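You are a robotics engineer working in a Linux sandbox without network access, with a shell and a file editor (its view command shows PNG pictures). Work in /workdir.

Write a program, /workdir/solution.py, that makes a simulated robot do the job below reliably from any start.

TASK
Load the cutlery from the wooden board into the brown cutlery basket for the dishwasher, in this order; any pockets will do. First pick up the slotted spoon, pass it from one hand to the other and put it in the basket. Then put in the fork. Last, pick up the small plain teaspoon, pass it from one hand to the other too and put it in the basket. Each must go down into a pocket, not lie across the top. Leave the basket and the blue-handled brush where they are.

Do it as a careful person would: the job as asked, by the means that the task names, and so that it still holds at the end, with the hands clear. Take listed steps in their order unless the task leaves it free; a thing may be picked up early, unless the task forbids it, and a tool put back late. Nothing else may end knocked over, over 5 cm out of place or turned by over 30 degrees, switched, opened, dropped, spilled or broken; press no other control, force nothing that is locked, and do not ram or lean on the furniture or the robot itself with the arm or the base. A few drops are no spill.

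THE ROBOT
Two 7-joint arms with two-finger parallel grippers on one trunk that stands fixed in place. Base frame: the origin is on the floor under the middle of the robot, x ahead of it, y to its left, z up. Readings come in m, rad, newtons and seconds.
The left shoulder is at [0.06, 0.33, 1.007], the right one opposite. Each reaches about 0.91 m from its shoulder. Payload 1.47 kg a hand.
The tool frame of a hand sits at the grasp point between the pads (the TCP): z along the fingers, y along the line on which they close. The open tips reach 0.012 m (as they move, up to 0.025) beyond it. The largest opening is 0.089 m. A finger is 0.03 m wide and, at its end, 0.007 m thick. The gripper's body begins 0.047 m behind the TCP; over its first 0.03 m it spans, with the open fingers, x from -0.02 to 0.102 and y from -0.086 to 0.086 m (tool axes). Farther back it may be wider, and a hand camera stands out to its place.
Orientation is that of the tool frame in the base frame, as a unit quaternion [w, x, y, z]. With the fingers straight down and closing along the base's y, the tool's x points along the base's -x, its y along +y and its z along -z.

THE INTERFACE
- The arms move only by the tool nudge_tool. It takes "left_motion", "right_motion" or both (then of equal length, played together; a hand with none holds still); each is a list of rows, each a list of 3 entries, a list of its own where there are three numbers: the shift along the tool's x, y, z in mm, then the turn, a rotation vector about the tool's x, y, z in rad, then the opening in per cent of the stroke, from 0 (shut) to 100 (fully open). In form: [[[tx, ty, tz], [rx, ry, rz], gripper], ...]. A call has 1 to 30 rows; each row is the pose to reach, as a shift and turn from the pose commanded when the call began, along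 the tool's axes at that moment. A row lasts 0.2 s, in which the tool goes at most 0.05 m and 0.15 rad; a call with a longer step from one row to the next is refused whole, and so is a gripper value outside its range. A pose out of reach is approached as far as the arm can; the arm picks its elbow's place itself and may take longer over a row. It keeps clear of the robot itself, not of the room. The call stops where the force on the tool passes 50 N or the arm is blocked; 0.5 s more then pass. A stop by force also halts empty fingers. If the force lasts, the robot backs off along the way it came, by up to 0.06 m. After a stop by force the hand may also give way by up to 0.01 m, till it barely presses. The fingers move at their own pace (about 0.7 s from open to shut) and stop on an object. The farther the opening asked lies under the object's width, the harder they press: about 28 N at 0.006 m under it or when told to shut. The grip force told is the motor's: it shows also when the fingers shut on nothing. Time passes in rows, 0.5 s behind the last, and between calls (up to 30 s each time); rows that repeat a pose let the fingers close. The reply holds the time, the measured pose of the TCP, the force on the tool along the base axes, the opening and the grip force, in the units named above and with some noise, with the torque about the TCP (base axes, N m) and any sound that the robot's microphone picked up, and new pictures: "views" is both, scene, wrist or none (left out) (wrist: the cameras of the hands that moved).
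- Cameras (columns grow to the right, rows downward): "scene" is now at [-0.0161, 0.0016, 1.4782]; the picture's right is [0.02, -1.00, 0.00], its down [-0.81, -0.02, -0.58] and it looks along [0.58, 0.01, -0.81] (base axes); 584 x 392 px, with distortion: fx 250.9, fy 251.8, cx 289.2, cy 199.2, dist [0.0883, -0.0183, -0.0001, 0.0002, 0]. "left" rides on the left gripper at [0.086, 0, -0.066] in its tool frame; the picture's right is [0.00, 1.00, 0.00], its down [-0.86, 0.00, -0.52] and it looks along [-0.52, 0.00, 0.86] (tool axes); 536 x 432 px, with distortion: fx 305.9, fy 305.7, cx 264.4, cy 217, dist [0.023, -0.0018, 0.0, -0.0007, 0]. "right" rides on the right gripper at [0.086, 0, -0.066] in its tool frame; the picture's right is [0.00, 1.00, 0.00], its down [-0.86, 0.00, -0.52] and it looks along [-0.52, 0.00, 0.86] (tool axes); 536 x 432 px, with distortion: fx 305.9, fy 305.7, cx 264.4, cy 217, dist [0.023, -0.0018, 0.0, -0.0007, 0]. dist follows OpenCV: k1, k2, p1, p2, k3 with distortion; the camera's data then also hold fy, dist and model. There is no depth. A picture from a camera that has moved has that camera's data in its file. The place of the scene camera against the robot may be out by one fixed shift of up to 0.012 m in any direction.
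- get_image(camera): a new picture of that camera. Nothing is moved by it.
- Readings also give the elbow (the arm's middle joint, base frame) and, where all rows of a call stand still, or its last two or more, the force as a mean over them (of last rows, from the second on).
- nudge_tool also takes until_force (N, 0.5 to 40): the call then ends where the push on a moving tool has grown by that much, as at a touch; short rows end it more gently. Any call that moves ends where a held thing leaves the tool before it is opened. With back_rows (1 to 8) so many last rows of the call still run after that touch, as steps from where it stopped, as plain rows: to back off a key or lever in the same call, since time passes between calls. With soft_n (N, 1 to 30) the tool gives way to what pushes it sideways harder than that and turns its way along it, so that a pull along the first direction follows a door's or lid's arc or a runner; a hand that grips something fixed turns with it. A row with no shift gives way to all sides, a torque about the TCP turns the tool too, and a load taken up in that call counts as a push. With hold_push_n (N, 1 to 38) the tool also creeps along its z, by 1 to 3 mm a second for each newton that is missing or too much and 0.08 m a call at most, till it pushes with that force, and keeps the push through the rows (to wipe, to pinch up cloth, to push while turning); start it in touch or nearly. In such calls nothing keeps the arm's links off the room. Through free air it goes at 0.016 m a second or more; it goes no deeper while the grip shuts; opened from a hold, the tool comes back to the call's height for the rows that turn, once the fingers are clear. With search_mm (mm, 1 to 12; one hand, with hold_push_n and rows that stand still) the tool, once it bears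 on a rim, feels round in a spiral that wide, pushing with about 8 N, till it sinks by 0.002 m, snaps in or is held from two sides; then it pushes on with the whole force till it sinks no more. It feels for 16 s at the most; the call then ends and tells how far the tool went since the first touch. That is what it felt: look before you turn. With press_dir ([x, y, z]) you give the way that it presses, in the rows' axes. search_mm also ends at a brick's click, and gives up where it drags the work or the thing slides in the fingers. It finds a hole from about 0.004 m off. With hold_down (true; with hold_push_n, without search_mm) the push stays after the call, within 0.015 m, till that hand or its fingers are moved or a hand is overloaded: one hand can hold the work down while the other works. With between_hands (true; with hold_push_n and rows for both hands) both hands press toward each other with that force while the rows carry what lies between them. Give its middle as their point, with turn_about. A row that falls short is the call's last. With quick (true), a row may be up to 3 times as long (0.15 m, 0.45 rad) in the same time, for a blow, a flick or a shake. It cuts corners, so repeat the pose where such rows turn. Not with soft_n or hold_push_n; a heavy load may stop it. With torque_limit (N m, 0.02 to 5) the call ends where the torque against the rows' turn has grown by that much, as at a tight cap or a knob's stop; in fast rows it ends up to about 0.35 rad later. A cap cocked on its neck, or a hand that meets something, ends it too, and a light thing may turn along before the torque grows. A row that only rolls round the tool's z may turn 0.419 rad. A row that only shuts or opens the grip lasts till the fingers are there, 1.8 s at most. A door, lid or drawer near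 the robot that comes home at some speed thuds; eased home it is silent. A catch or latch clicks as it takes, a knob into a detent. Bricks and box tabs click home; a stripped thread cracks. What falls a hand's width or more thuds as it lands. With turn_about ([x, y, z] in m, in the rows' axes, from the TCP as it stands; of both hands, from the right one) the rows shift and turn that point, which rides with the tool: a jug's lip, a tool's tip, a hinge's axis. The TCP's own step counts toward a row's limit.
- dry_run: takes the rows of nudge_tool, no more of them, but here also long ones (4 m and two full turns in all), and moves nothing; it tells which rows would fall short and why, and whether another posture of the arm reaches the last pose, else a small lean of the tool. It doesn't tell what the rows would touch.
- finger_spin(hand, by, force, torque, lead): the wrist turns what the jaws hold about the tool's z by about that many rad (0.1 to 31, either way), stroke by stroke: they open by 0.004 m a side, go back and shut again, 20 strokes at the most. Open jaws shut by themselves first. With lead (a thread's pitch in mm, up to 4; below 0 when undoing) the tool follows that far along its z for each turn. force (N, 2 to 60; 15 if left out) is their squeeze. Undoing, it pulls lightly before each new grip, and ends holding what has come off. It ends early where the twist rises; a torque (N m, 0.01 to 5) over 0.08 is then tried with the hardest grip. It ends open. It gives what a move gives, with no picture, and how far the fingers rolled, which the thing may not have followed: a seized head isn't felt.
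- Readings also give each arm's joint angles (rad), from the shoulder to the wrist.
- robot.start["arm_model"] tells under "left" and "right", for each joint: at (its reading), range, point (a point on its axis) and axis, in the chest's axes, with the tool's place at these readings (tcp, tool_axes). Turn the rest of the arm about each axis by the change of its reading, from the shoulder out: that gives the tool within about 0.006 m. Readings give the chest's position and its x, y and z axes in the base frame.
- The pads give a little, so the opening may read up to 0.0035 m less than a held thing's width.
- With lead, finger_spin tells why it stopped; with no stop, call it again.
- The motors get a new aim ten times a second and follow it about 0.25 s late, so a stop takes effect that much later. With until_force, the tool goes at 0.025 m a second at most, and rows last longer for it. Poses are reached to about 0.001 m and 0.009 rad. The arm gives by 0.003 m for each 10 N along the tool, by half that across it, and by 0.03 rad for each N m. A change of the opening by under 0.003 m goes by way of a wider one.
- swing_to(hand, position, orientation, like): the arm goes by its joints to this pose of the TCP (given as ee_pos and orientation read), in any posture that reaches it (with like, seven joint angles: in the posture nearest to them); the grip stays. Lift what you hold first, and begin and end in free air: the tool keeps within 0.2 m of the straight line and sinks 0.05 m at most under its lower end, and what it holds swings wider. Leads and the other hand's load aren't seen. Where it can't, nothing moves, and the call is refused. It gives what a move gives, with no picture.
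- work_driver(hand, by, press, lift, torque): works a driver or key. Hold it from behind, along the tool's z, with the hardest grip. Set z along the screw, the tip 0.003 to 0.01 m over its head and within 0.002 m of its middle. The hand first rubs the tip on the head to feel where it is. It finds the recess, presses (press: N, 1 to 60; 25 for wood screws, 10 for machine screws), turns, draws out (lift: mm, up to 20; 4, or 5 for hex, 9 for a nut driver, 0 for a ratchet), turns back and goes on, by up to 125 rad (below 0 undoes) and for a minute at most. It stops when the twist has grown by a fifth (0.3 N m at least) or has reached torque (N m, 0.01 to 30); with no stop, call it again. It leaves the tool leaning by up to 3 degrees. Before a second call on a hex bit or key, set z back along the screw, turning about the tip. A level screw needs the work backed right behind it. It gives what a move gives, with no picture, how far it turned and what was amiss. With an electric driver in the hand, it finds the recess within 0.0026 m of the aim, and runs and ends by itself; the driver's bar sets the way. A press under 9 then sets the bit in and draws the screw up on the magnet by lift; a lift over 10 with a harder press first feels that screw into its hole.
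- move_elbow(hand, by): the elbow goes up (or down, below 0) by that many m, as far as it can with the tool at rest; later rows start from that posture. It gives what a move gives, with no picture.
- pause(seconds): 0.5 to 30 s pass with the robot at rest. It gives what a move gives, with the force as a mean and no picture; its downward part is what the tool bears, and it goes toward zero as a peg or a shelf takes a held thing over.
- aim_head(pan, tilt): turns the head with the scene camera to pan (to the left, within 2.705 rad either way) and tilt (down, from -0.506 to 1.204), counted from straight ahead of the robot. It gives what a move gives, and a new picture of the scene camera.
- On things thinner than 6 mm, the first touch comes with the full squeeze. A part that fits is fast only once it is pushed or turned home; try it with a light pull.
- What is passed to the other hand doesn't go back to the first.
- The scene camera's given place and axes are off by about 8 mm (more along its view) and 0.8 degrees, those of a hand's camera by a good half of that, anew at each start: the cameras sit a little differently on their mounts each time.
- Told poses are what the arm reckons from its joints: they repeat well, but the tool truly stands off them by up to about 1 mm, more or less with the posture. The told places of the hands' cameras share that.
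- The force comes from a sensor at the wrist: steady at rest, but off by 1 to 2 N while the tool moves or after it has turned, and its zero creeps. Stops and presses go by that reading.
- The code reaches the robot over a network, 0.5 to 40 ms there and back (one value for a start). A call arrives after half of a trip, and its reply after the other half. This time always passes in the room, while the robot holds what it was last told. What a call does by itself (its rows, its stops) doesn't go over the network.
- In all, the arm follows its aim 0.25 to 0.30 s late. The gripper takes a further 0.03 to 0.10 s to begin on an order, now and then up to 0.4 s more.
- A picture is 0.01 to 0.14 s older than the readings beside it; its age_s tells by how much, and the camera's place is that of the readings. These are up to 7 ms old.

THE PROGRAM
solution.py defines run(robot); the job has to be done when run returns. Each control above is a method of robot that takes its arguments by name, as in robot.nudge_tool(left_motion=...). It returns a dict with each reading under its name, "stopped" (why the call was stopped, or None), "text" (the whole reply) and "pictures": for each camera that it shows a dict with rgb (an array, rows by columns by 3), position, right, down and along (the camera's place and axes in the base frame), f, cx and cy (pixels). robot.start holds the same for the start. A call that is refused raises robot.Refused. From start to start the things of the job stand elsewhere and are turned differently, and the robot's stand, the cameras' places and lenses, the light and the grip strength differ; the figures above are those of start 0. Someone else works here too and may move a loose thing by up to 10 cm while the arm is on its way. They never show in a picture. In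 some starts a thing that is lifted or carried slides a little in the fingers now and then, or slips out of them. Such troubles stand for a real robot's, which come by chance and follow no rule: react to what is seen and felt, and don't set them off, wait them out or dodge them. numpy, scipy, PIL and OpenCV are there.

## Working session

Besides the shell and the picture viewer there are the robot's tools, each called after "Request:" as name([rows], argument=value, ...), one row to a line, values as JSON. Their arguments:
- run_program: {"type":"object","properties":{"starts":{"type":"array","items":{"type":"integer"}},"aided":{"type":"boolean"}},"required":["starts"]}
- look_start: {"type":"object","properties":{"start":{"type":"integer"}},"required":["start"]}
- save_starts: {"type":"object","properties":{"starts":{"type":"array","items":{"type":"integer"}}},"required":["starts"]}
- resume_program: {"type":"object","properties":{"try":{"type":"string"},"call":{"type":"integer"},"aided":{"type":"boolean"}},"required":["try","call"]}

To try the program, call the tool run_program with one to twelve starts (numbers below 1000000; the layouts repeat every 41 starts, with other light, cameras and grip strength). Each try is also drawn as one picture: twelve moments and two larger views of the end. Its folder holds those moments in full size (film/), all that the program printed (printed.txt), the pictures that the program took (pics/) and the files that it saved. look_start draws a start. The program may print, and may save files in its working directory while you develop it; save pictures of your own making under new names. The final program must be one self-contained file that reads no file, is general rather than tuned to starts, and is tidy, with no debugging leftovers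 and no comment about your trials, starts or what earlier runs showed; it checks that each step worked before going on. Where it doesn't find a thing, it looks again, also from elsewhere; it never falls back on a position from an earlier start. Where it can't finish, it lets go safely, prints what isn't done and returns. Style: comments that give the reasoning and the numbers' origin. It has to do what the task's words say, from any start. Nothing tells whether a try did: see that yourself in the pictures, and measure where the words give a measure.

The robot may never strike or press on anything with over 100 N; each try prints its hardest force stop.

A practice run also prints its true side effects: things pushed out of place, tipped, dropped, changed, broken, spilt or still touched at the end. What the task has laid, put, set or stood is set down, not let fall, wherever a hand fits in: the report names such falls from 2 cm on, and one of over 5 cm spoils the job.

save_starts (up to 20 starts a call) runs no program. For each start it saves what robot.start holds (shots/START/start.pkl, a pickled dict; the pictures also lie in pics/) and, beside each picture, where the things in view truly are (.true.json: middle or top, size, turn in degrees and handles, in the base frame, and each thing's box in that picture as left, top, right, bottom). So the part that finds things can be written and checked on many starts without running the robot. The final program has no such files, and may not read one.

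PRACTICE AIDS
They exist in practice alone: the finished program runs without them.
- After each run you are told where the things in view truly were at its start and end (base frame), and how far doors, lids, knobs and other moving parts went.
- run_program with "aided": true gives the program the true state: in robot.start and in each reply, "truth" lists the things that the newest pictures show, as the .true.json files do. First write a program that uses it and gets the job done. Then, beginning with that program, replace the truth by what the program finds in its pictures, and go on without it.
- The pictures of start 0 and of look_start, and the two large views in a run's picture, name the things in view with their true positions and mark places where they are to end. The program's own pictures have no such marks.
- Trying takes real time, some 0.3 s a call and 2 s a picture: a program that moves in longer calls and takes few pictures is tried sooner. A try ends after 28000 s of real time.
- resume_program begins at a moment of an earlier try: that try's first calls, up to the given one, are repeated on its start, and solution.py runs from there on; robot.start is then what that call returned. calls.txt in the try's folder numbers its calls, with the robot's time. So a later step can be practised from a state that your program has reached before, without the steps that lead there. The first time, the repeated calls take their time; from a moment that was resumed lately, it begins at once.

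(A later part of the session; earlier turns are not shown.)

View /workdir/tmp/m.png

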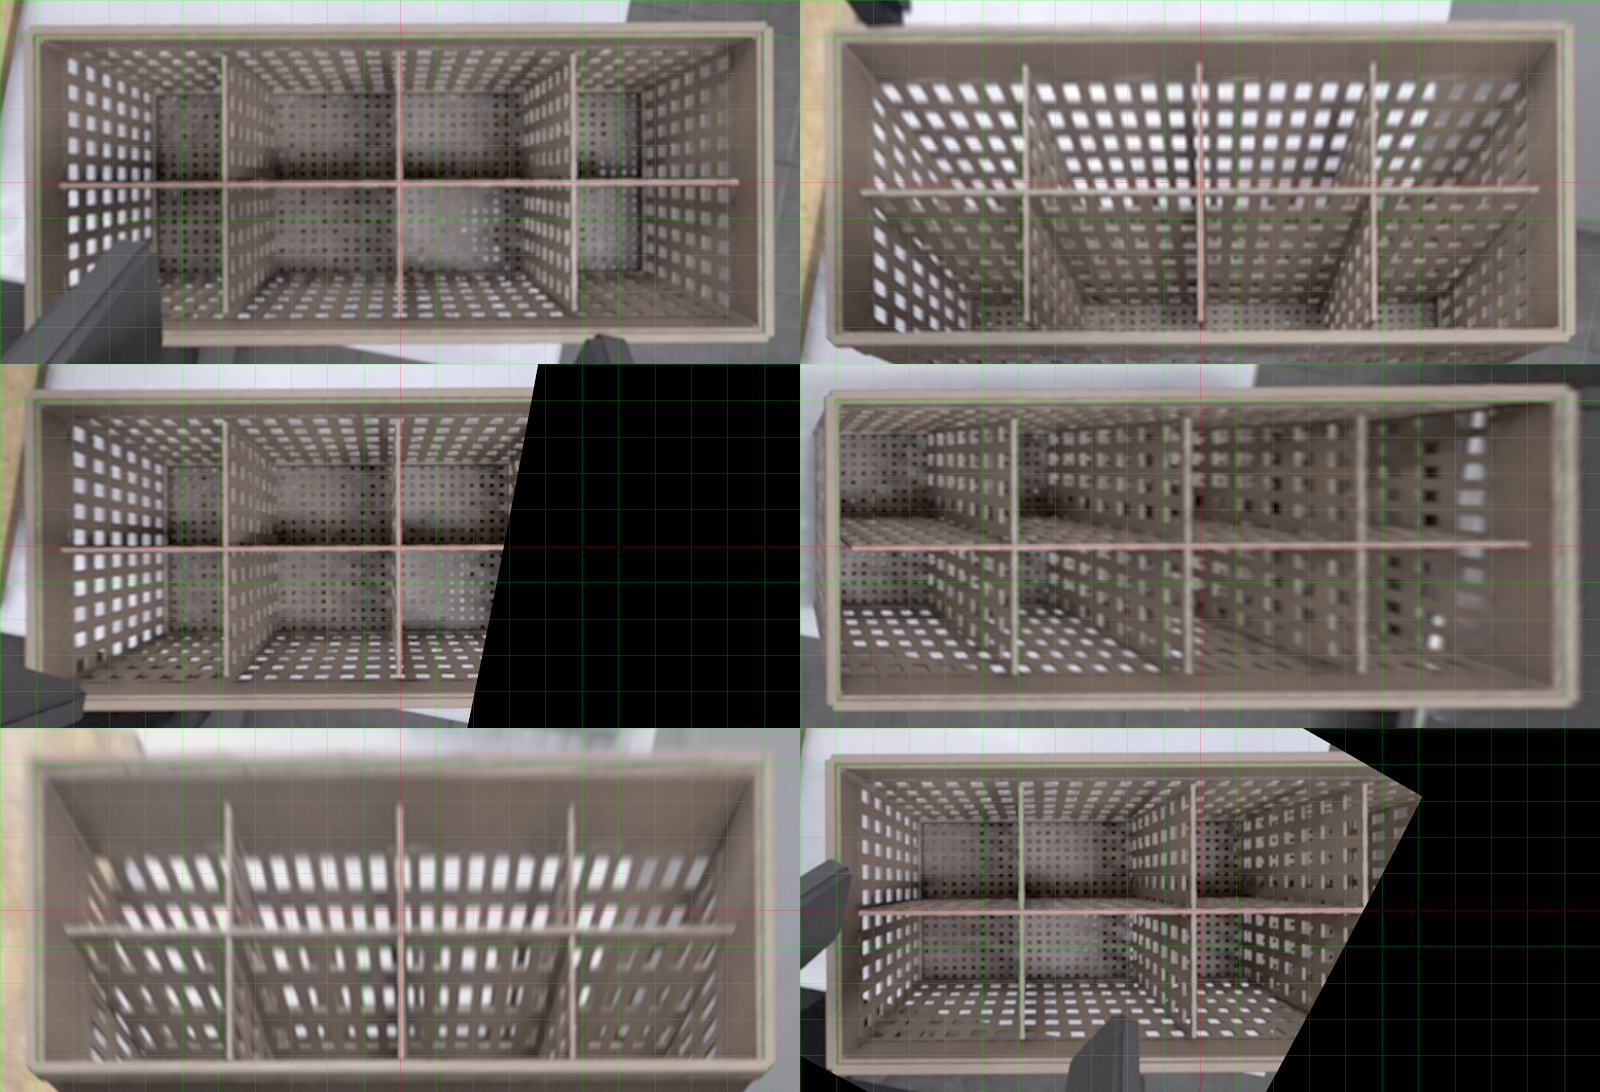

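View /workdir/tmp/a.png

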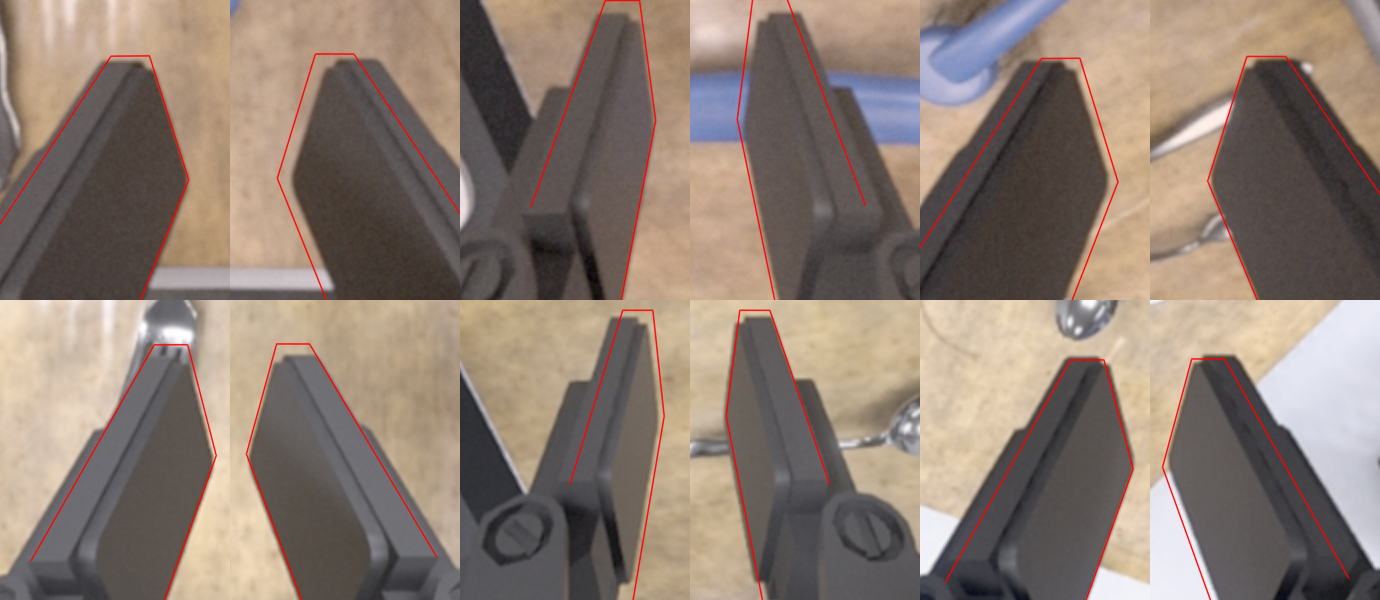

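```bash
mkdir -p /workdir/src && cd /workdir/src && cat > 10_geometry.py <<'EOF'
import itertools

import cv2
import numpy as np
from numpy.linalg import inv, norm
from scipy.optimize import least_squares
from scipy.spatial.transform import Rotation

# ------------------------------------------------------------------------------------------
# Geometry. A pose is a 4 x 4 matrix; lengths are in m, angles in rad.
# ------------------------------------------------------------------------------------------

X, Y, Z = np.eye(3)
DEG = np.pi / 180


def shift(vector):
    pose = np.eye(4)
    pose[:3, 3] = vector
    return pose


def turn(rotation_vector):
    pose = np.eye(4)
    pose[:3, :3] = cv2.Rodrigues(np.array(rotation_vector, float))[0]
    return pose


def turn_of(pose):
    return Rotation.from_matrix(pose[:3, :3]).as_rotvec()


def yaw_of(vector):
    return np.arctan2(vector[1], vector[0])


def wrap(angle):
    return (angle + np.pi) % (2 * np.pi) - np.pi


def unit(vectors):
    return vectors / np.maximum(norm(vectors, axis=-1, keepdims=True), 1e-9)


def apply(pose, points):
    return np.asarray(points) @ pose[:3, :3].T + pose[:3, 3]


def along(corners, spacing):
    """Evenly spaced points on the line through the corners."""
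    corners = np.asarray(corners, float)
    run = np.r_[0, np.cumsum(norm(np.diff(corners, axis=0), axis=1))]
    at = np.linspace(0, run[-1], int(run[-1] / spacing) + 2)
    return np.column_stack([np.interp(at, run, column) for column in corners.T])


def fingers_down(yaw, lean=0.0):
    """Tool turn with the camera's side toward yaw; lean tips the fingers to that side."""
    return turn(Z * yaw) @ turn(X * np.pi) @ turn(Y * lean)


def penalty(value, fine, limit):
    """A cost for planning: 0 up to `fine`, 1 at `limit`, and infinite beyond it."""
    part = (value - fine) / (limit - fine)
    return np.inf if part > 1 else max(part, 0.0) ** 2


EOF
cat > 20_things.py <<'EOF'
# ------------------------------------------------------------------------------------------
# The shapes of the things and of the hand.
# ------------------------------------------------------------------------------------------

class Piece:
    """A piece of cutlery. Its frame lies on the board under the handle's end, x toward the head.

    The profile lists, in mm as measured on the piece from above and from the side: the distance
    from the handle's end, half the width there, and the height of the edge over the board."""

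    def __init__(self, name, passed, neck, ends, profile):
        self.name = name
        self.passed = passed  # whether the task has it go from hand to hand
        self.neck = neck      # where to grip it so that the handle stays free for the other hand
        self.ends = ends      # where to grip it so that the far end reaches a pocket's floor
        self.profile = np.array(profile) / 1000
        self.length = self.profile[-1, 0]
        self.outline = along(np.vstack([self.profile * [1, -1, 1], self.profile[::-1]]), 0.0025)

    def point(self, distance):
        return np.array([distance, 0, np.interp(distance, *self.profile[:, [0, 2]].T)])

    def width(self, distance):
        """The width that the pads meet when their middle is at this distance."""
        covered = np.abs(self.outline[:, 0] - distance) < PAD_HALF
        return 2 * self.outline[covered, 1].max()


SLOTTED_SPOON = Piece("slotted spoon", True, (0.096, 0.084, 0.106, 0.072), (0.157, 0.050, 0.024), [
    (0, 1, 1.5), (2, 4.7, 1.5), (6, 8, 1.5), (11.5, 9.3, 1.5), (16, 11.7, 1.5), (22, 12, 1.6),
    (30, 11, 2.2), (36, 8.5, 2.7), (42, 7.2, 3.2), (57, 7.8, 4.4), (65, 6.8, 5), (73, 5.3, 5.6),
    (94, 4.2, 7), (110, 3.4, 7.5), (116, 4, 7.4), (125, 5.5, 7), (128, 11, 8), (133, 16.5, 9.5),
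    (140, 20.7, 11), (148, 23.3, 12.7), (157, 24, 14.5), (166, 22.8, 16.2), (174, 19.8, 17.8),
    (181, 14.5, 18.8), (186, 8, 19.3), (188, 2, 19.5)])
FORK = Piece("fork", False, (0.085, 0.070), (0.150, 0.140, 0.032), [
    (0, 1, 1.5), (1.5, 3, 1.5), (5, 5.5, 1.4), (12, 6.4, 1.2), (22, 6.6, 2), (35, 6.1, 3.4),
    (53, 4.9, 5.4), (67, 3.8, 7), (87, 2.8, 9.3), (100, 2.5, 9.8), (107, 2.5, 8), (112, 3.2, 5.5),
    (116, 6.5, 3.8), (121, 10.5, 2), (126, 11.5, 1.3), (140, 11.2, 3.8), (155, 10.3, 9.6),
    (171, 8.7, 19)])
TEASPOON = Piece("teaspoon", True, (0.072, 0.064, 0.078), (0.020, 0.030, 0.040, 0.115), [
    (0, 1, 2.5), (2, 3.3, 2.2), (5, 4.5, 1.8), (10, 4.5, 1.3), (20, 4.1, 2), (33, 3.7, 4),
    (47, 3.1, 6.6), (67, 2.4, 10.5), (80, 2, 12.3), (87, 1.9, 13), (94, 3.2, 12.5),
    (97, 7.5, 11.7), (101, 11, 11), (107, 13.5, 10.2), (114, 14.3, 9.5), (121, 13.5, 9.6),
    (128, 11.2, 9.7), (134, 8, 9.9), (138, 4.8, 10), (140, 2, 10)])
PIECES = (SLOTTED_SPOON, FORK, TEASPOON)  # in the task's order

# The basket's frame is at the middle of its rim, x along it. All sizes are measured on it.
BASKET_HALF = np.array([0.202, 0.0845])  # outside of the rim
BASKET_FOOT_HALF = np.array([0.192, 0.073])
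BASKET_HEIGHT = 0.133
BASKET_DEPTH = 0.129                     # from the rim to the floor inside
RIM_WIDTH = 0.007
DIVIDERS_X = (-0.098, 0.0, 0.098)        # three run across it, and one along its middle
DIVIDER_Z = -0.006
POCKETS = [np.array([x, y, 0]) for x in (-0.144, -0.049, 0.049, 0.144) for y in (-0.037, 0.037)]
POCKET_HALF = np.array([0.045, 0.035])   # free from the rim down to the floor

BOARD_HALF = np.array([0.287, 0.2245])
BOARD_THICKNESS = 0.012
BRUSH_HEIGHT = 0.04

PAD_HALF = 0.015  # half a finger's width, along the tool's x
TIP = 0.025       # how far the tips reach beyond the TCP while less than half open
STROKE = 0.089


def rectangle(half, z=0.0):
    """The corners, anticlockwise and back to the first."""
    signs = [(-1, -1), (1, -1), (1, 1), (-1, 1), (-1, -1)]
    return np.array([[sx * half[0], sy * half[1], z] for sx, sy in signs])


def divider_lines():
    length, width = BASKET_FOOT_HALF
    return ([[(x, -width, DIVIDER_Z), (x, width, DIVIDER_Z)] for x in DIVIDERS_X]
            + [[(-length, 0, DIVIDER_Z), (length, 0, DIVIDER_Z)]])


# What a hand can meet of the basket: the rim, the dividers' tops and the outer walls.
BASKET_POINTS = np.vstack(
    [along(rectangle(BASKET_HALF - inset), 0.012) for inset in (0, RIM_WIDTH)]
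    + [along(line, 0.012) for line in divider_lines()]
    + [along(rectangle(BASKET_HALF - 0.005, -depth), 0.025) for depth in (0.03, 0.06, 0.09, 0.12)])


def hand_boxes(opening):
    """The hand as boxes in the tool frame, each as its lowest and highest corner.

    From the gripper's data, and from the hand's outline as the other hand's camera shows it."""
    half = opening / 2
    sided = [((-PAD_HALF, half, 0.0), (PAD_HALF, half + 0.007, TIP)),         # finger's end
             ((-PAD_HALF, half, -0.03), (PAD_HALF, half + 0.016, 0.016))]     # finger
    mirrored = [((a[0], -b[1], a[2]), (b[0], -a[1], b[2])) for a, b in sided]
    return np.array(sided + mirrored + [
        ((-0.012, -half - 0.052, -0.08), (0.012, half + 0.052, -0.025)),      # links
        ((-0.028, -0.053, -0.08), (0.028, 0.053, -0.043)),                    # body's front
        ((-0.04, -0.053, -0.29), (0.04, 0.053, -0.08)),                       # body and wrist
        ((-0.06, -0.02, -0.12), (-0.03, 0.02, -0.078)),                       # box on its back
        ((0.03, -0.018, -0.125), (0.108, 0.018, -0.06))])                     # camera


def gap_to_boxes(boxes, points):
    outside = np.maximum(boxes[:, None, 0] - points, points - boxes[:, None, 1])
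    return norm(np.maximum(outside, 0), axis=2).min()


def gap_to_line(start, end, points):
    way = end - start
    part = np.clip((points - start) @ way / (way @ way), 0, 1)
    return norm(points - start - part[:, None] * way, axis=1).min()


EOF
cat > 40_arm.py <<'EOF'
# ------------------------------------------------------------------------------------------
# One arm: what it can reach, and how it is moved.
# ------------------------------------------------------------------------------------------

class Setback(Exception):
    """A step did not work; the piece is looked for and tried again."""


class Slipped(Setback):
    """The piece has left the fingers."""


class Arm:
    ROW_STEP, ROW_TURN, ROWS = 0.04, 0.13, 30  # nudge_tool allows 0.05 m, 0.15 rad and 30 rows

    def __init__(self, robot, side, readings):
        self.robot, self.side, self.readings = robot, side, readings
        self.asked = 100.0  # the opening last asked for, in per cent
        model = robot.start["arm_model"][side]
        points, axes = np.array(model["point"]), np.array(model["axis"])
        chest_axes = np.array(robot.start["chest axes"])
        self.shoulder = robot.start["chest position"] + points[0] @ chest_axes
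        self.upper_arm = norm(points[3] - points[0])
        self.forearm = norm(points[4] - points[3])
        # The forearm is cranked: it rolls about an axis at an angle to the line elbow - wrist.
        self.crank = np.arccos(abs(axes[4] @ unit(points[4] - points[3])))
        to_tcp = model["tcp"] - points[4]
        self.hand_length = abs(to_tcp @ axes[6])
        self.wrist_offset = norm(np.cross(to_tcp, axes[6]))

    # -- readings

    @property
    def pose(self):
        w, x, y, z = self.readings[self.side + "_orientation"]
        pose = shift(self.readings[self.side + "_ee_pos"])
        pose[:3, :3] = Rotation.from_quat([x, y, z, w]).as_matrix()
        return pose

    @property
    def opening(self):
        return self.readings[self.side + "_grip_width"]

    @property
    def force(self):
        return np.array(self.readings[self.side + "_wrist_force"])

    # -- reach

    def posture(self, pose):
        """Elbow, wrist, and the angles of joints 6 and 7 at a tool pose, with the elbow up."""
        tool_x, tool_y, tool_z, tcp = pose[:3].T
        wrist = top = tcp - self.hand_length * tool_z
        for _ in range(3):  # the wrist's offset depends on the forearm's direction, and back
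            span = norm(wrist - self.shoulder)
            out = (wrist - self.shoulder) / span
            up = unit(Z - out[2] * out)
            cosine = (span**2 + self.forearm**2 - self.upper_arm**2) / (2 * span * self.forearm)
            dip = np.arccos(np.clip(cosine, -1, 1))
            elbow = wrist - self.forearm * (np.cos(dip) * out - np.sin(dip) * up)
            axis = np.cos(dip - self.crank) * out - np.sin(dip - self.crank) * up
            wrist = top - self.wrist_offset * unit(axis - (axis @ tool_z) * tool_z)
        bend = np.arccos(np.clip(axis @ tool_z, -1, 1))
        return elbow, wrist, bend, np.arctan2(-axis @ tool_y, axis @ tool_x)
EOF
cd ../dev; cat ../src/10* ../src/20* ../src/40* > sol.py; cat > t1.py <<'EOF'
from sol import *
import pickle
class R: start=pickle.load(open('../shots/4/start.pkl','rb'))
rd=dict(R.start)
A={h:Arm(R,h,rd) for h in('left','right')}
print({k:v for k,v in vars(A['left']).items() if k not in('robot','readings')})
L=pickle.load(open('../runs/005_start4/log.pkl','rb'))
for t,r in L[::5]:
    if 'left_ee_pos' not in r: continue
    old=dict(rd); rd.update(r)
    for h,a in A.items():
        if norm(np.array(old[h+'_ee_pos'])-rd[h+'_ee_pos'])<0.003: continue
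        e,w,b,j=a.posture(a.pose); print(h,np.round(e,2),np.round(rd[h+'_elbow'],2),round(b,2),round(j,2),rd[h+'_joint angles'][4:],round(norm(w-a.shoulder),3))
for i in range(20):
    s=pickle.load(open(f'../shots/{i}/start.pkl','rb')); rd.update(s)
    if i%4: continue
    for h,a in A.items():
        p=s['pictures'][h]; print(np.round(apply(inv(a.pose),p['position']),4),np.round(a.pose[:3,:3].T@p['along'],3),p['f'],p['cx'],end=' | ')
    print()
EOF
python3 t1.py
```

```text
{'side': 'left', 'asked': 100.0, 'shoulder': array([0.0602, 0.33  , 1.0071]), 'upper_arm': np.float64(0.29763343226190164), 'forearm': np.float64(0.35112905035043745), 'crank': np.float64(0.22258912554320862), 'hand_length': np.float64(0.24676036000000004), 'wrist_offset': np.float64(0.07602173418449881)}
left [0.03 0.31 1.3 ] [0.12 0.23 1.28] 2.38 -1.04 [0.37, 2.021, 0.641] 0.555
right [ 0.19 -0.31  1.28] [ 0.19 -0.33  1.27] 1.96 -0.93 [0.211, 1.517, -0.983] 0.555
right [ 0.09 -0.32  1.3 ] [ 0.09 -0.31  1.3 ] 1.64 -2.47 [0.021, 1.197, -2.485] 0.449
right [ 0.08 -0.32  1.3 ] [ 0.07 -0.32  1.3 ] 2.07 2.51 [-0.037, 1.628, 2.515] 0.514
right [ 0.2  -0.25  1.26] [ 0.17 -0.19  1.25] 1.93 2.04 [0.171, 1.499, 1.895] 0.578
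right [ 0.15 -0.32  1.29] [ 0.15 -0.3   1.29] 1.55 1.71 [0.609, 1.197, 1.48] 0.49
right [ 0.18 -0.21  1.25] [ 0.14 -0.16  1.24] 1.86 2.31 [0.188, 1.428, 2.152] 0.566
right [ 0.16 -0.27  1.28] [ 0.21 -0.34  1.27] 1.33 -1.1 [0.103, 0.843, -1.009] 0.504
right [ 0.16 -0.27  1.28] [ 0.15 -0.26  1.28] 1.37 2.07 [0.588, 1.011, 1.834] 0.507
left [-0.01  0.33  1.3 ] [0.   0.25 1.29] 1.67 -1.76 [1.25, 1.721, 1.337] 0.403
right [ 0.05 -0.34  1.3 ] [ 0.02 -0.28  1.3 ] 1.77 2.1 [0.201, 1.347, 1.927] 0.447
left [0.07 0.32 1.3 ] [-0.03  0.17  1.25] 1.31 -0.86 [0.457, 0.894, 0.377] 0.449
right [-0.03 -0.31  1.29] [-0.03 -0.42  1.27] 2.25 -0.23 [-0.281, 1.866, 0.119] 0.492
left [0.24 0.19 1.2 ] [0.23 0.18 1.19] 2.22 -1.81 [-0.007, 1.778, 1.813] 0.628
left [0.16 0.24 1.27] [0.19 0.26 1.27] 2.1 1.85 [-0.086, 1.662, -1.777] 0.596
left [0.05 0.32 1.3 ] [0.06 0.31 1.3 ] 2.24 -2.32 [0.127, 1.805, 2.241] 0.555
left [0.09 0.33 1.3 ] [0.09 0.33 1.3 ] 2.19 1.62 [0.002, 1.742, -1.62] 0.555
[ 0.086   0.0006 -0.0657] [-0.518 -0.001  0.856] 305.9 264.4 | [ 0.0872 -0.0002 -0.0665] [-0.518 -0.001  0.855] 305.9 264.4 | 
[ 0.0877  0.0004 -0.0655] [-0.517 -0.002  0.856] 305.9 264.4 | [ 0.0859 -0.001  -0.0664] [-0.517 -0.001  0.856] 305.9 264.4 | 
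[ 0.0874 -0.001  -0.0659] [-0.516 -0.     0.857] 305.9 264.4 | [ 0.0845 -0.0001 -0.0646] [-0.516 -0.001  0.856] 305.9 264.4 | 
[ 0.0864 -0.0009 -0.0657] [-0.517 -0.001  0.856] 305.9 264.4 | [ 0.0862  0.0004 -0.0664] [-0.518 -0.001  0.855] 305.9 264.4 | 
[ 0.0873  0.0007 -0.0659] [-0.518 -0.001  0.855] 305.9 264.4 | [ 0.0866 -0.001  -0.0664] [-0.518 -0.001  0.855] 305.9 264.4 | 
```

```bash
cd /workdir/src && sed -i 's/np.cos(dip - self.crank) \* out - np.sin(dip - self.crank) \* up/np.cos(dip + self.crank) * out - np.sin(dip + self.crank) * up/' 40_arm.py && sed -i 's/^        self.wrist_offset = norm(np.cross(to_tcp, axes\[6\]))/&\n        self.roll_sense = np.sign(axes[6] @ model["tool_axes"][2])  # the arms mirror each other/' 40_arm.py && cat >> 40_arm.py <<'EOF'

    def strain(self, pose):
        """How near a tool pose is to the arm's limits; infinite if it is beyond them."""
        _, wrist, bend, roll = self.posture(pose)
        span = wrist - self.shoulder
        return (penalty(norm(span) / (self.upper_arm + self.forearm), 0.92, 0.985)
                + penalty(norm(span[:2]), 0.27, 0.17)  # cramped over its own shoulder
                + penalty(bend, 0.8, 0.4)              # the wrist is singular at 0
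                + penalty(bend, 2.3, 2.7)
                + penalty(abs(roll), 2.7, 3.1))        # joint 7 ends at 3.05; the elbow helps

    def gap(self, pose, opening, points):
        """The least distance of hand and forearm from the points."""
        elbow, wrist, _, _ = self.posture(pose)
        neck = apply(pose, -0.2 * Z)
        return min(gap_to_boxes(hand_boxes(opening), apply(inv(pose), points)),
                   gap_to_line(neck, wrist, points) - 0.07,  # these links are 0.14 m thick
                   gap_to_line(elbow, wrist, points) - 0.07)

    # -- moves

    def _nudge(self, rows, **options):
        reply = self.robot.nudge_tool(**{self.side + "_motion": rows}, **options)
        self.readings.update(reply)
        if "left the tool" in (reply["stopped"] or ""):
            raise Slipped(f"it slipped out of the {self.side} hand")
        return reply["stopped"]

    def _rows(self, poses):
        steps = [inv(self.pose) @ pose for pose in poses]
        return [[(1000 * s[:3, 3]).tolist(), turn_of(s).tolist(), self.asked] for s in steps]

    def _between(self, goals, step):
        """Poses one row apart, from where the tool is through the goals."""
        poses = []
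        for start, goal in zip([self.pose] + goals, goals):
            way = inv(start) @ goal
            vector, angle = way[:3, 3], turn_of(way)
            count = int(max(norm(vector) / step, norm(angle) / self.ROW_TURN)) + 1
            poses += [start @ shift(vector * part) @ turn(angle * part)
                      for part in np.arange(1, count + 1) / count]
        return poses

    def move(self, *goals, opening=None, step=ROW_STEP):
        """Go through the poses on straight lines, and check the arrival."""
        if opening is not None:
            self.asked = float(100 * opening / STROKE)
        poses = self._between(list(goals), step)
        for first in range(0, len(poses), self.ROWS):
            stopped = self._nudge(self._rows(poses[first:first + self.ROWS]))
            if stopped:
                raise Setback(stopped)
            miss = inv(self.pose) @ poses[:first + self.ROWS][-1]
            if norm(miss[:3, 3]) > 0.008 or norm(turn_of(miss)) > 0.018:  # 0.05 m less a row
                raise Setback(f"the {self.side} hand fell short of its goal")

    def travel(self, goal, height=0.0, opening=None):
        """Go to a pose, with the TCP at least at this height while it crosses over.

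        The tool rolls the way round that keeps joint 7 within its range."""
        start = self.pose
        axis = np.cross(start[:3, 2], goal[:3, 2])
        tilt = unit(axis) * np.arctan2(norm(axis), start[:3, 2] @ goal[:3, 2])
        roll = yaw_of((inv(turn(tilt) @ start) @ goal)[:3, 0])
        joint_7 = self.roll_sense * self.readings[self.side + "_joint angles"][6]
        needed = self.posture(goal)[3] - joint_7
        roll = needed + wrap(roll - needed)
        here, there = (np.r_[pose[:2, 3], max(pose[2, 3], height)] for pose in (start, goal))
        count = int(1.05 * max(norm(there - here) / self.ROW_STEP,
                               np.hypot(norm(tilt), roll) / self.ROW_TURN)) + 1
        turned = shift(-start[:3, 3]) @ start
        poses = [shift(here + part * (there - here)) @ turn(tilt * part) @ turned
                 @ turn(Z * roll * part) for part in np.linspace(0, 1, count + 1)]
        self.move(*poses, goal, opening=opening)

    def touch(self, *goals, force, step=0.003):
        """Go through the poses slowly until the tool meets something; tell whether it did."""
        poses = self._between(list(goals), step)
        return any(self._nudge(self._rows(poses[first:first + self.ROWS]), until_force=force)
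                   for first in range(0, len(poses), self.ROWS))

    def grip(self, opening):
        """Work the fingers alone; such a row lasts till they are there."""
        self.asked = float(100 * opening / STROKE)
        self._nudge([[[0, 0, 0], [0, 0, 0], self.asked]] * 2)


EOF
cat > 50_plan.py <<'EOF'
# ------------------------------------------------------------------------------------------
# Planning: each step weighs a grid of candidate poses by reach and by room around the hand.
# A hold is the pose of the piece in the frame of the tool that holds it.
# ------------------------------------------------------------------------------------------

TAKE_OPENING = 0.044     # the taking hand leaves 2 cm of play on either face of the handle
TAKE_DEPTH = 0.036       # of the handle between its pads, which are 0.04 m long
TAKE_RUN_UP = 0.055      # it lines up with its tips 2 cm short of the handle's end
RELEASE_PLAY = 0.016     # the fingers open by this much to let go


def cheapest(candidates):
    """The rest of the (cost, ...) tuple that costs least, or None if none is possible."""
    best = min(candidates, key=lambda candidate: candidate[0], default=(np.inf,))
    return best[1:] if np.isfinite(best[0]) else None


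def lowest_point(pose, opening):
    boxes = hand_boxes(opening) * pose[2, :3]
    return pose[2, 3] + boxes.min(axis=1).sum(axis=1).min()


def grips(arm, piece, lying, places, obstacles):
    """Ways to pinch a lying piece by its edges, as (cost, arm, tool pose, opening)."""
    ground = lying[2, 3]
    for (rank, place), side, lean, cant, play in itertools.product(
            enumerate(places), (0, np.pi), np.array([0, 12, -12, 25, -25]) * DEG,
            np.array([0, 10, -10]) * DEG, (0.018, 0.009)):
        opening = piece.width(place) + play
        spot = apply(lying, piece.point(place))
        pose = fingers_down(yaw_of(lying[:3, 0]) + side) @ turn(X * cant) @ turn(Y * lean)
        # A leaning pad reaches the piece with its lower corner.
        corner = TIP * Z - 0.6 * PAD_HALF * np.sign(lean) * X
        pose = shift(spot) @ pose @ shift(-corner)
        pose = pose @ shift(Z * (lowest_point(pose, opening) - ground) / -pose[2, 2])
        cost = (0.15 * rank + 0.8 * abs(lean) + 4 * abs(cant) + 0.3 * (play < 0.01)
                + 0.5 * (arm.strain(pose) + arm.strain(shift(0.05 * Z) @ pose)))
        if np.isfinite(cost):
            room = arm.gap(pose, opening, obstacles)
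            yield cost + 2 * penalty(room, 0.008, 0.0005), arm, pose, opening


def taking_pose(piece, placed, depth, side):
    """The tool pose that has this much of the handle flat between its pads, in line with it."""
    end, inner = piece.point(0.004), piece.point(depth)
    slope = np.arctan2(inner[2] - end[2], inner[0] - end[0])
    return (placed @ shift(inner) @ turn(Y * (np.pi / 2 - slope)) @ turn(Z * side * np.pi / 2)
            @ shift(-TIP * Z))


def meetings(giver, taker, piece, hold, board, obstacles):
    """Places for the hands to meet, as (cost, the giver's pose, the taker's side).

    They meet in a V, low over the board: what is lost there neither falls far nor leaves it."""
    face = np.pi * (hold[2, 2] > 0)  # the piece may be held with its back up
    ground = board[2, 3]
    for x, y, heading, rise in itertools.product(
            (-0.16, -0.08, 0, 0.08, 0.16), (-0.09, -0.04, 0.04, 0.09),
            np.arange(-150, 1, 25) * DEG, np.array([30, 45]) * DEG):
        placed = (shift(apply(board, (x, y, 0))) @ turn(Z * heading) @ turn(Y * rise)
                  @ turn(X * face) @ shift(-piece.point(piece.length / 2)))
        placed[2, 3] += ground + BRUSH_HEIGHT + 0.01 - apply(placed, piece.outline)[:, 2].min()
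        giving = placed @ inv(hold)
        cost = giver.strain(giving) + 0.5 * norm(giving[:3, 3] - giver.pose[:3, 3])
        if not np.isfinite(cost):
            continue
        cost += penalty(giver.gap(giving, 0.03, obstacles), 0.03, 0.012)
        for side in (1, -1):
            taking = taking_pose(piece, placed, TAKE_DEPTH, side)
            poses = (taking, taking @ shift(-TAKE_RUN_UP * Z))
            strain = max(taker.strain(pose) for pose in poses)
            if np.isfinite(cost + strain):
                room = min(taker.gap(pose, TAKE_OPENING, obstacles) for pose in poses)
                yield cost + strain + penalty(room, 0.05, 0.015), giving, side


def lowerings(arm, piece, hold, opening, basket, pockets, obstacles):
    """Ways down into a pocket, as (cost, pocket, tool poses from over the rim to the floor)."""
    ends = apply(hold, [piece.point(0), piece.point(piece.length)])
    top, foot = sorted(ends, key=lambda end: norm(end - TIP * Z))
    outline = apply(hold, piece.outline)
    upright = -np.arctan2((foot - top)[0], (foot - top)[2])  # the lean that hangs it plumb
    for pocket, yaw, tilt in itertools.product(
            pockets, np.arange(0, 360, 15) * DEG, np.array([0, 10, -10, 20, -20, 30, -30]) * DEG):
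        turned = fingers_down(yaw, upright + tilt)
        # The foot enters in the pocket's middle. If the piece is tilted, the foot drifts
        # to one side on its way down by as much as the part at the rim does to the other.
        drift = 0.5 * np.tan(tilt) * turn(Z * yaw)[:3, 0]
        path = [shift(POCKETS[pocket] + max(depth, 0) * drift - depth * Z) @ turned @ shift(-foot)
                for depth in (-0.025, 0.0, 0.7 * BASKET_DEPTH, BASKET_DEPTH)]
        inside = np.vstack([apply(pose, outline) for pose in path[2:]]) - POCKETS[pocket]
        play = (POCKET_HALF - np.abs(inside[inside[:, 2] < 0, :2])).min()
        cost = 0.3 * abs(tilt) + penalty(play, 0.022, 0.002)
        path = [basket @ pose for pose in path]
        if np.isfinite(cost):
            cost += max(arm.strain(path[0]), arm.strain(path[-1]))
        if np.isfinite(cost):
            room = min(arm.gap(pose, opening + RELEASE_PLAY, obstacles) for pose in path[2:])
            yield cost + 2 * penalty(room, 0.018, 0.003), pocket, path


EOF
cd ../dev; cat > quick.py <<'EOF'
import pickle
class Rec:
    def __init__(s,r): s._r=r; s.start=r.start; s.Refused=r.Refused; s.log=[('start',{},r.start)]; s.T={}; s.note(r.start)
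    def note(s,rep):
        for t in rep.get('truth',[]): s.T[t['name']]=t
    def __getattr__(s,n):
        f=getattr(s._r,n)
        def g(**kw):
            rep=f(**kw); s.log.append((n,kw,rep)); s.note(rep); return rep
        return g
def run(robot):
    robot=Rec(robot)
    try: quick(robot)
    finally: pickle.dump(robot.log,open('log.pkl','wb'))
def quick(robot):
    rd=dict(robot.start); L,R=Arm(robot,'left',rd),Arm(robot,'right',rd)
    def lying(p):
        t=robot.T[p.name]; return shift([*t['centre'][:2],0.88 if t['foot_top_z'][0]>0.874 else 0.868])@turn(Z*t['yaw']*DEG)@shift(-X*p.length/2)
    def basket():
        t=robot.T['cutlery basket']; return shift([*t['centre'][:2],1.001])@turn(Z*(t['yaw']+90)*DEG)
    c=np.array(robot.T['teaspoon']['centre']); board=shift([c[0]+0.02,c[1]+0.01,0.88])@turn(Z*np.pi/2)
    used={}
    def obst(p):
        o=[apply(basket(),BASKET_POINTS),along([[c[0]-0.1,c[1]-0.12,0.92],[c[0]+0.15,c[1]-0.12,0.92]],0.02)]
        for q in PIECES:
            if q is p: continue
            if q in used.values():
                k=[k for k in used if used[k] is q][0]
                o+=[apply(basket(),POCKETS[k]+along(rectangle(POCKET_HALF*f,q.length-0.135),0.012)) for f in (0.5,1.3)]
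            else: o.append(apply(lying(q),q.outline[::2]))
        return np.vstack(o)
    def say(tag,a,p,cam=None):
        if cam: robot.get_image(camera=cam)
        t=robot.T[p.name]; fresh=any(x['name']==p.name for x in robot.log[-1][2].get('truth',[]))
        print(f"{len(robot.log)-1:3d} t={rd['t']:.1f} {p.name[:4]} {tag:8s} {a.side[0]} w={a.opening*1000:.1f} in tool",np.round(apply(inv(a.pose),t['centre'])*1000) if fresh else '?','z',t['foot_top_z'],'tilt',t['tilt'],'F',a.force)
    def park(a): a.travel(shift([0.3,0.5*np.sign(a.shoulder[1]),1.2])@fingers_down(0),1.15,opening=STROKE)
    park(L); park(R)
    for p in PIECES:
        passed=not p.passed
        for attempt in range(4):
            a=None
            try:
                robot.get_image(camera='scene')
                for k in range(3):
                    was=lying(p)
                    g=cheapest(itertools.chain(*[grips(x,p,was,p.ends if passed else p.neck,obst(p)) for x in ([L] if passed else [R])]))
                    if g is None: print('NO GRIP',robot.T[p.name]); return
                    a,pose,op=g
                    a.travel(shift(Z*0.05)@pose,1.08 if k==0 else 0,opening=op); robot.get_image(camera=a.side)
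                    if norm(lying(p)-was)<0.01: break
                    print('MOVED',p.name,np.round(lying(p)[:3,3]-was[:3,3],3),robot.T[p.name])
                a.move(shift(Z*0.012)@pose); a.touch(shift(-Z*0.008)@pose,force=3); a.grip(0)
                hold=inv(a.pose)@lying(p); say('shut',a,p,a.side)
                a.move(shift(Z*0.05)@a.pose); say('lift',a,p)
                if not passed:
                    giving,side=cheapest(meetings(R,L,p,hold,board,obst(p)))
                    R.travel(giving); say('meet',a,p,'right')
                    tk=taking_pose(p,R.pose@hold,TAKE_DEPTH,side)
                    L.travel(tk@shift(-TAKE_RUN_UP*Z),1.13,opening=TAKE_OPENING); robot.get_image(camera='left'); say('lineup',a,p,'right')
                    L.move(tk,step=0.015); say('in',a,p,'right')
                    L.grip(0); say('both',R,p); say('both',L,p)
                    R.grip(0.03); passed=True; a=L
                    R.move(R.pose@shift(-0.05*Z)); say('given',L,p,'right');robot.get_image(camera='left'); park(R); say('given',L,p)
                    hold=inv(tk)@giving@hold
                w=cheapest(lowerings(a,p,hold,a.opening,basket(),[k for k in range(8) if k not in used],obst(p)))
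                if w is None: print('NO WAY IN'); return
                k,path=w
                a.travel(path[0],path[0][2,3]+0.03); say('over',a,p,a.side)
                a.move(path[1]); hit=a.touch(*path[2:],shift(-0.012*Z)@path[-1],force=2,step=0.005)
                print('   pocket',k,'hit',hit,'dz',np.round(a.pose[2,3]-path[-1][2,3],4),'tool z',np.round(a.pose[:3,2],2)); say('down',a,p)
                a.grip(a.opening+RELEASE_PLAY); say('open',a,p); used[k]=p
                a.move(shift(0.03*Z)@a.pose@shift(-0.05*Z),shift(0.08*Z)@a.pose@shift(-0.06*Z)); say('away',a,p,a.side); park(a)
                break
            except Setback as e:
                print('SETBACK',len(robot.log)-1,rd['t'],e,'at',np.round(a.pose[:3,3],3)); robot.pause(seconds=0.5); robot.get_image(camera='scene'); print('   ',robot.T[p.name])
                park(L); park(R)
EOF
cat ../src/10* ../src/20* ../src/40* ../src/50* quick.py > ../solution.py
```

```text
(no output)
```

Request:
run_program(starts=[0,11], aided=true)

```text
start 0: the program crashed; ended at 65 s after 40 calls; force stops 0; side effects: slotted spoon was dropped, not set down; slotted spoon was let fall 23 cm into its place; picture: runs/006_start0/film.png
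truly, at the start (base frame, m): slotted spoon middle [0.456, -0.289, 0.89], turned -34.0 degrees; cutlery basket middle [0.55, 0.15, 0.934], turned 146.0 degrees; fork middle [0.441, -0.189, 0.89], turned 0.0 degrees; teaspoon middle [0.57, -0.409, 0.887], turned 0.0 degrees
truly, at the end (base frame, m): slotted spoon middle [0.5, -0.19, 0.89], turned -60.0 degrees; cutlery basket middle [0.55, 0.15, 0.934], turned 146.0 degrees; fork middle [0.465, -0.229, 0.89], turned 37.0 degrees; teaspoon middle [0.57, -0.409, 0.887], turned 0.0 degrees; large wooden board middle [0.59, -0.399, 0.874], turned -90.0 degrees; dish brush middle [0.59, -0.528, 0.9], turned 0.0 degrees
truly, parts that move: right bench cupboard door turns from 0 (shut) to 108 (open) degrees: 0 at the start, 0 to 0 on the way, 0 at the end; left bench cupboard door turns from 0 (shut) to 108 (open) degrees: 0 at the start, 0 to 0 on the way, 0 at the end
 z [0.915, 1.065] tilt 46 F [ 0.   0.4 -1.1]
 18 t=33.2 slot both     l w=2.8 in tool [-1.  4. 83.] z [0.915, 1.065] tilt 46 F [ 0.1 -0.5  0.3]
 21 t=35.3 slot given    l w=2.8 in tool [-1.  4. 83.] z [0.913, 1.065] tilt 47 F [ 0.2 -0.3  0.2]
 23 t=39.9 slot given    l w=2.8 in tool [-1.  3. 83.] z [0.913, 1.065] tilt 47 F [ 0.  -0.2  0.2]
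SETBACK 24 42.1 the left hand fell short of its goal at [ 0.511 -0.258  1.192]
    {'name': 'slotted spoon', 'centre': [0.5, -0.32, 1.138], 'size': [0.188, 0.048, 0.02], 'yaw': -100.0, 'tilt': 47, 'foot_top_z': [1.062, 1.214]}
 35 t=59.6 slot shut     l w=22.9 in tool [63.  0. 23.] z [0.873, 0.924] tilt 10 F [ 1.1 -0.6  2.7]
 36 t=60.6 slot lift     l w=22.9 in tool [63. -0. 23.] z [0.92, 0.972] tilt 10 F [ 0.  -0.1 -1.2]
SETBACK 37 62.9 the left hand fell short of its goal at [ 0.522 -0.159  1.093]
    {'name': 'slotted spoon', 'centre': [0.514, -0.225, 1.083], 'size': [0.188, 0.048, 0.02], 'yaw': -97.0, 'tilt': 10, 'foot_top_z': [1.057, 1.109]}
Traceback (most recent call last):
  File "solution.py", line 500, in quick
    a.travel(path[0],path[0][2,3]+0.03); say('over',a,p,a.side)
    ~~~~~~~~^^^^^^^^^^^^^^^^^^^^^^^^^^^
  File "solution.py", line 318, in travel
    self.move(*poses, goal, opening=opening)
    ~~~~~~~~~^^^^^^^^^^^^^^^^^^^^^^^^^^^^^^^
  File "solution.py", line 299, in move
    raise Setback(f"the {self.side} hand fell short of its goal")
<run_path>.Setback: the left hand fell short of its goal

During handling of the above exception, another exception occurred:

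Traceback (most recent call last):
  File "solution.py", line 445, in run
    try: quick(robot)
         ~~~~~^^^^^^^
  File "solution.py", line 508, in quick
    park(L); park(R)
    ~~~~^^^
  File "solution.py", line 468, in park
    def park(a): a.travel(shift([0.3,0.5*np.sign(a.shoulder[1]),1.2])@fingers_down(0),1.15,opening=STROKE)
                 ~~~~~~~~^^^^^^^^^^^^^^^^^^^^^^^^^^^^^^^^^^^^^^^^^^^^^^^^^^^^^^^^^^^^^^^^^^^^^^^^^^^^^^^^^
  File "solution.py", line 318, in travel
    self.move(*poses, goal, opening=opening)
    ~~~~~~~~~^^^^^^^^^^^^^^^^^^^^^^^^^^^^^^^
  File "solution.py", line 299, in move
    raise Setback(f"the {self.side} hand fell short of its goal")
<run_path>.Setback: the left hand fell short of its goal

start 11: the program ran to its end; ended at 95 s after 49 calls; force stops 0; side effects: none; picture: runs/006_start11/film.png
truly, at the start (base frame, m): slotted spoon middle [0.541, -0.198, 0.89], turned 13.0 degrees; cutlery basket middle [0.488, 0.255, 0.934], turned -42.0 degrees; fork middle [0.45, -0.068, 0.89], turned 147.0 degrees; teaspoon middle [0.57, -0.289, 0.887], turned 0.0 degrees
truly, at the end (base frame, m): slotted spoon middle [0.486, 0.168, 0.952], turned 77.0 degrees; cutlery basket middle [0.488, 0.255, 0.934], turned -42.0 degrees; fork middle [0.568, 0.378, 0.959], turned -42.0 degrees; teaspoon middle [0.57, -0.289, 0.887], turned 0.0 degrees; dish brush middle [0.59, -0.409, 0.9], turned 0.0 degrees
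truly, parts that move: right bench cupboard door turns from 0 (shut) to 108 (open) degrees: 0 at the start, 0 to 0 on the way, 0 at the end; top bench drawer unit drawer slides from 0 (shut) to 475 (open) mm: 0 at the start, 0 to 0 on the way, 0 at the end; left bench cupboard door turns from 0 (shut) to 108 (open) degrees: 0 at the start, 0 to 0 on the way, 0 at the end
  9 t=20.9 slot shut     r w=10.8 in tool [-2. -0. 15.] z [0.879, 0.901] tilt 0 F [ 0.4 -0.4  0.1]
 10 t=21.9 slot lift     r w=10.8 in tool [-2. -0. 15.] z [0.927, 0.95] tilt 1 F [ 0.  -0.5 -1.2]
 12 t=26.6 slot meet     r w=10.8 in tool [-3.  0. 16.] z [0.912, 1.025] tilt 30 F [-0.3 -0.1 -0.7]
 15 t=31.9 slot lineup   r w=10.8 in tool [-2.  0. 16.] z [0.912, 1.025] tilt 30 F [-0.2 -0.4 -0.4]
 17 t=33.4 slot in       r w=10.8 in tool [-2.  0. 16.] z [0.912, 1.025] tilt 30 F [ 0.  -0.1 -0.5]
 18 t=34.8 slot both     r w=10.8 in tool [-2.  0. 16.] z [0.911, 1.026] tilt 31 F [ 0.4 -0.3 -1. ]
 18 t=34.8 slot both     l w=2.8 in tool [-0.  4. 83.] z [0.911, 1.026] tilt 31 F [ 1.4  0.2 -0.1]
 21 t=37.0 slot given    l w=2.8 in tool [-0.  4. 83.] z [0.91, 1.026] tilt 31 F [ 1.5 -0.3 -0.3]
 23 t=41.7 slot given    l w=2.8 in tool [-0.  4. 83.] z [0.91, 1.025] tilt 31 F [ 1.6 -0.1 -0.5]
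 25 t=49.4 slot over     l w=2.8 in tool [-4.  4. 86.] z [1.023, 1.214] tilt 93 F [0.6 0.2 0.1]
   pocket 2 hit True dz 0.0055 tool z [-0. -0. -1.]
 27 t=56.3 slot down     l w=2.8 in tool [-4.  4. 87.] z [0.873, 1.064] tilt 93 F [0.1 0.  0.2]
 28 t=58.4 slot open     l w=18.8 in tool [-3. -1. 86.] z [0.873, 1.064] tilt 91 F [ 0.  -0.3  0.1]
 30 t=59.7 slot away     l w=18.8 in tool [ 15. -12. 239.] z [0.86, 1.049] tilt 70 F [-0.2 -0.2 -0.1]
 38 t=74.8 fork shut     l w=22.0 in tool [64. -0. 16.] z [0.88, 0.9] tilt 0 F [-0.7 -0.9  2.2]
 39 t=75.8 fork lift     l w=22.0 in tool [64. -0. 15.] z [0.929, 0.949] tilt 0 F [ 0.2  0.2 -1. ]
 42 t=84.7 fork over     l w=22.0 in tool [64. -0. 16.] z [1.026, 1.198] tilt 84 F [-0.4  0.6 -2.6]
SETBACK 44 86.6 it slipped out of the left hand at [0.551 0.393 1.146]
    {'name': 'fork', 'centre': [0.568, 0.378, 0.959], 'size': [0.171, 0.023, 0.02], 'yaw': -42.0, 'tilt': 74, 'foot_top_z': [0.874, 1.044]}
NO GRIP {'name': 'fork', 'centre': [0.568, 0.378, 0.959], 'size': [0.171, 0.023, 0.02], 'yaw': -42.0, 'tilt': 74, 'foot_top_z': [0.874, 1.044]}
```

```bash
cd /workdir/dev; cat > show.py <<'EOF'
import pickle,sys,numpy as np
L=pickle.load(open(f'/workdir/runs/{sys.argv[1]}/log.pkl','rb'))
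a,b=int(sys.argv[2]),int(sys.argv[3]); name=sys.argv[4] if len(sys.argv)>4 else None
for i,(n,kw,r) in enumerate(L):
    if not a<=i<=b: continue
    h='left' if 'left_motion' in kw or kw.get('hand')=='left' else 'right'
    s=f"{i} {n[:5]} "+str({k:(len(v) if k.endswith('motion') else v) for k,v in kw.items()})
    if 't' in r: s+=f" t={r['t']} p={r[h+'_ee_pos']} w={r[h+'_grip_width']} g={r[h+'_grasp_force']} F={r[h+'_wrist_force']} q={np.round(r[h+'_joint angles'],1).tolist()}"
    ex={k:v for k,v in r.items() if not k.startswith(('left_','right_','chest','head','t','pictures','arm_model')) and v is not None}
    if ex: s+=' '+str(ex)
    if name: s+=' '+str([(t['centre'],t['yaw'],t['tilt']) for t in r.get('truth',[]) if t['name'].startswith(name)])
    print(s)
EOF
python3 show.py 006_start11 38 45 fork; python3 show.py 006_start0 24 24;python3 show.py 006_start0 37 37; python3 - <<'EOF'
import pickle
L=pickle.load(open('/workdir/runs/003_start11/log.pkl','rb'))
for t,r in L[18:23]: print(t,r.get('t'),r.get('right_ee_pos'),{k:v for k,v in r.items() if not k.startswith(('left_','right_','chest','head','t','pictures','arm_model')) and v is not None})
EOF
```

```text
38 get_i {'camera': 'left'} [([0.45, -0.068, 0.89], 148.0, 0)]
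39 nudge {'left_motion': 2} t=75.8 p=[0.3961, -0.0325, 0.9544] w=0.022 g=27.7 F=[0.2, 0.2, -1.0] q=[0.0, 0.1, 0.8, 2.0, -0.1, 1.1, 0.3] {"left joints allow a turn about the tool's z of": [4.014, -2.618]} [([0.45, -0.067, 0.939], 148.0, 0)]
40 nudge {'left_motion': 30} t=83.1 p=[0.5284, 0.3312, 1.2062] w=0.022 g=28.0 F=[-0.3, 0.4, -2.5] q=[-0.3, -0.5, -0.1, 2.3, 1.3, 1.0, 1.1] {"left joints allow a turn about the tool's z of": [4.189, -1.92]} [([0.543, 0.353, 1.145], -97.0, 72)]
41 nudge {'left_motion': 5} t=84.7 p=[0.5511, 0.3943, 1.1774] w=0.022 g=27.3 F=[-0.4, 0.6, -2.6] q=[-0.3, -0.3, -0.2, 2.3, 1.5, 1.2, 1.2] {"left joints allow a turn about the tool's z of": [4.189, -1.745]} [([0.557, 0.388, 1.112], -38.0, 84)]
42 get_i {'camera': 'left'} [([0.558, 0.388, 1.112], -38.0, 84)]
43 nudge {'left_motion': 1} t=85.6 p=[0.5514, 0.3939, 1.1521] w=0.014 g=2.7 F=[-0.3, 0.3, -2.5] q=[-0.3, -0.2, -0.2, 2.3, 1.6, 1.2, 1.1] {"left joints allow a turn about the tool's z of": [4.014, -1.92], 'heard': 'thud'} [([0.568, 0.378, 0.959], -42.0, 74)]
44 nudge {'left_motion': 30, 'until_force': 2} t=86.6 p=[0.5513, 0.3931, 1.1461] w=0.0 g=22.9 F=[0.2, 0.0, 0.0] q=[-0.3, -0.2, -0.2, 2.3, 1.6, 1.2, 1.1] {'stopped': 'stopped in row 3 (left hand): the held thing left the tool; the commanded pose is now the measured one', "left joints allow a turn about the tool's z of": [4.014, -1.92], 'stopped in row 3 (left hand)': 'the held thing left the tool; the commanded pose is now the measured one'} [([0.568, 0.378, 0.959], -42.0, 74)]
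45 pause {'seconds': 0.5} t=87.7 p=[0.3012, -0.4993, 1.2009] w=0.0888 g=0.0 F=[-0.2, -0.1, 0.3] q=[0.1, -0.6, -0.4, 1.8, -0.2, 1.9, -0.3] [([0.568, 0.378, 0.959], -42.0, 74)]
24 nudge {'left_motion': 18} t=42.1 p=[0.5112, -0.2576, 1.192] w=0.0028 g=24.8 F=[0.3, -0.5, -0.4] q=[0.6, 0.9, 0.6, 0.4, 0.2, 1.4, 0.7] {'left hand out of reach, approached as far as the arm can': 'row 4 (row 4: the arm is stretched; short by 0.004 m and 0.0 rad)', "left joints allow a turn about the tool's z of": [3.84, -2.443]}
37 nudge {'left_motion': 30} t=62.9 p=[0.5219, -0.1588, 1.0929] w=0.0229 g=27.7 F=[-0.2, 0.0, -0.3] q=[0.6, 0.8, 0.4, 0.5, -0.1, 1.7, -0.8] {'left hand out of reach, approached as far as the arm can': 'row 4 (row 4: the arm is stretched; short by 0.013 m and 0.0 rad)', "left joints allow a turn about the tool's z of": [2.269, -4.014]}
shut 34.3 [0.5421, -0.1981, 0.9082] {"right joints allow a turn about the tool's z of": [3.665, -2.967]}
lift 35.5 [0.5405, -0.1973, 0.999] {"right joints allow a turn about the tool's z of": [3.84, -2.967]}
 37.0 [0.5409, -0.1976, 0.9992] {}
show 39.0 [0.5139, -0.0428, 1.13] {'stopped': 'stopped in row 7 (right hand): the held thing left the tool; the commanded pose is now the measured one', "right joints allow a turn about the tool's z of": [3.142, -3.491], 'stopped in row 7 (right hand)': 'the held thing left the tool; the commanded pose is now the measured one'}
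slotted spoon side None None {}
```

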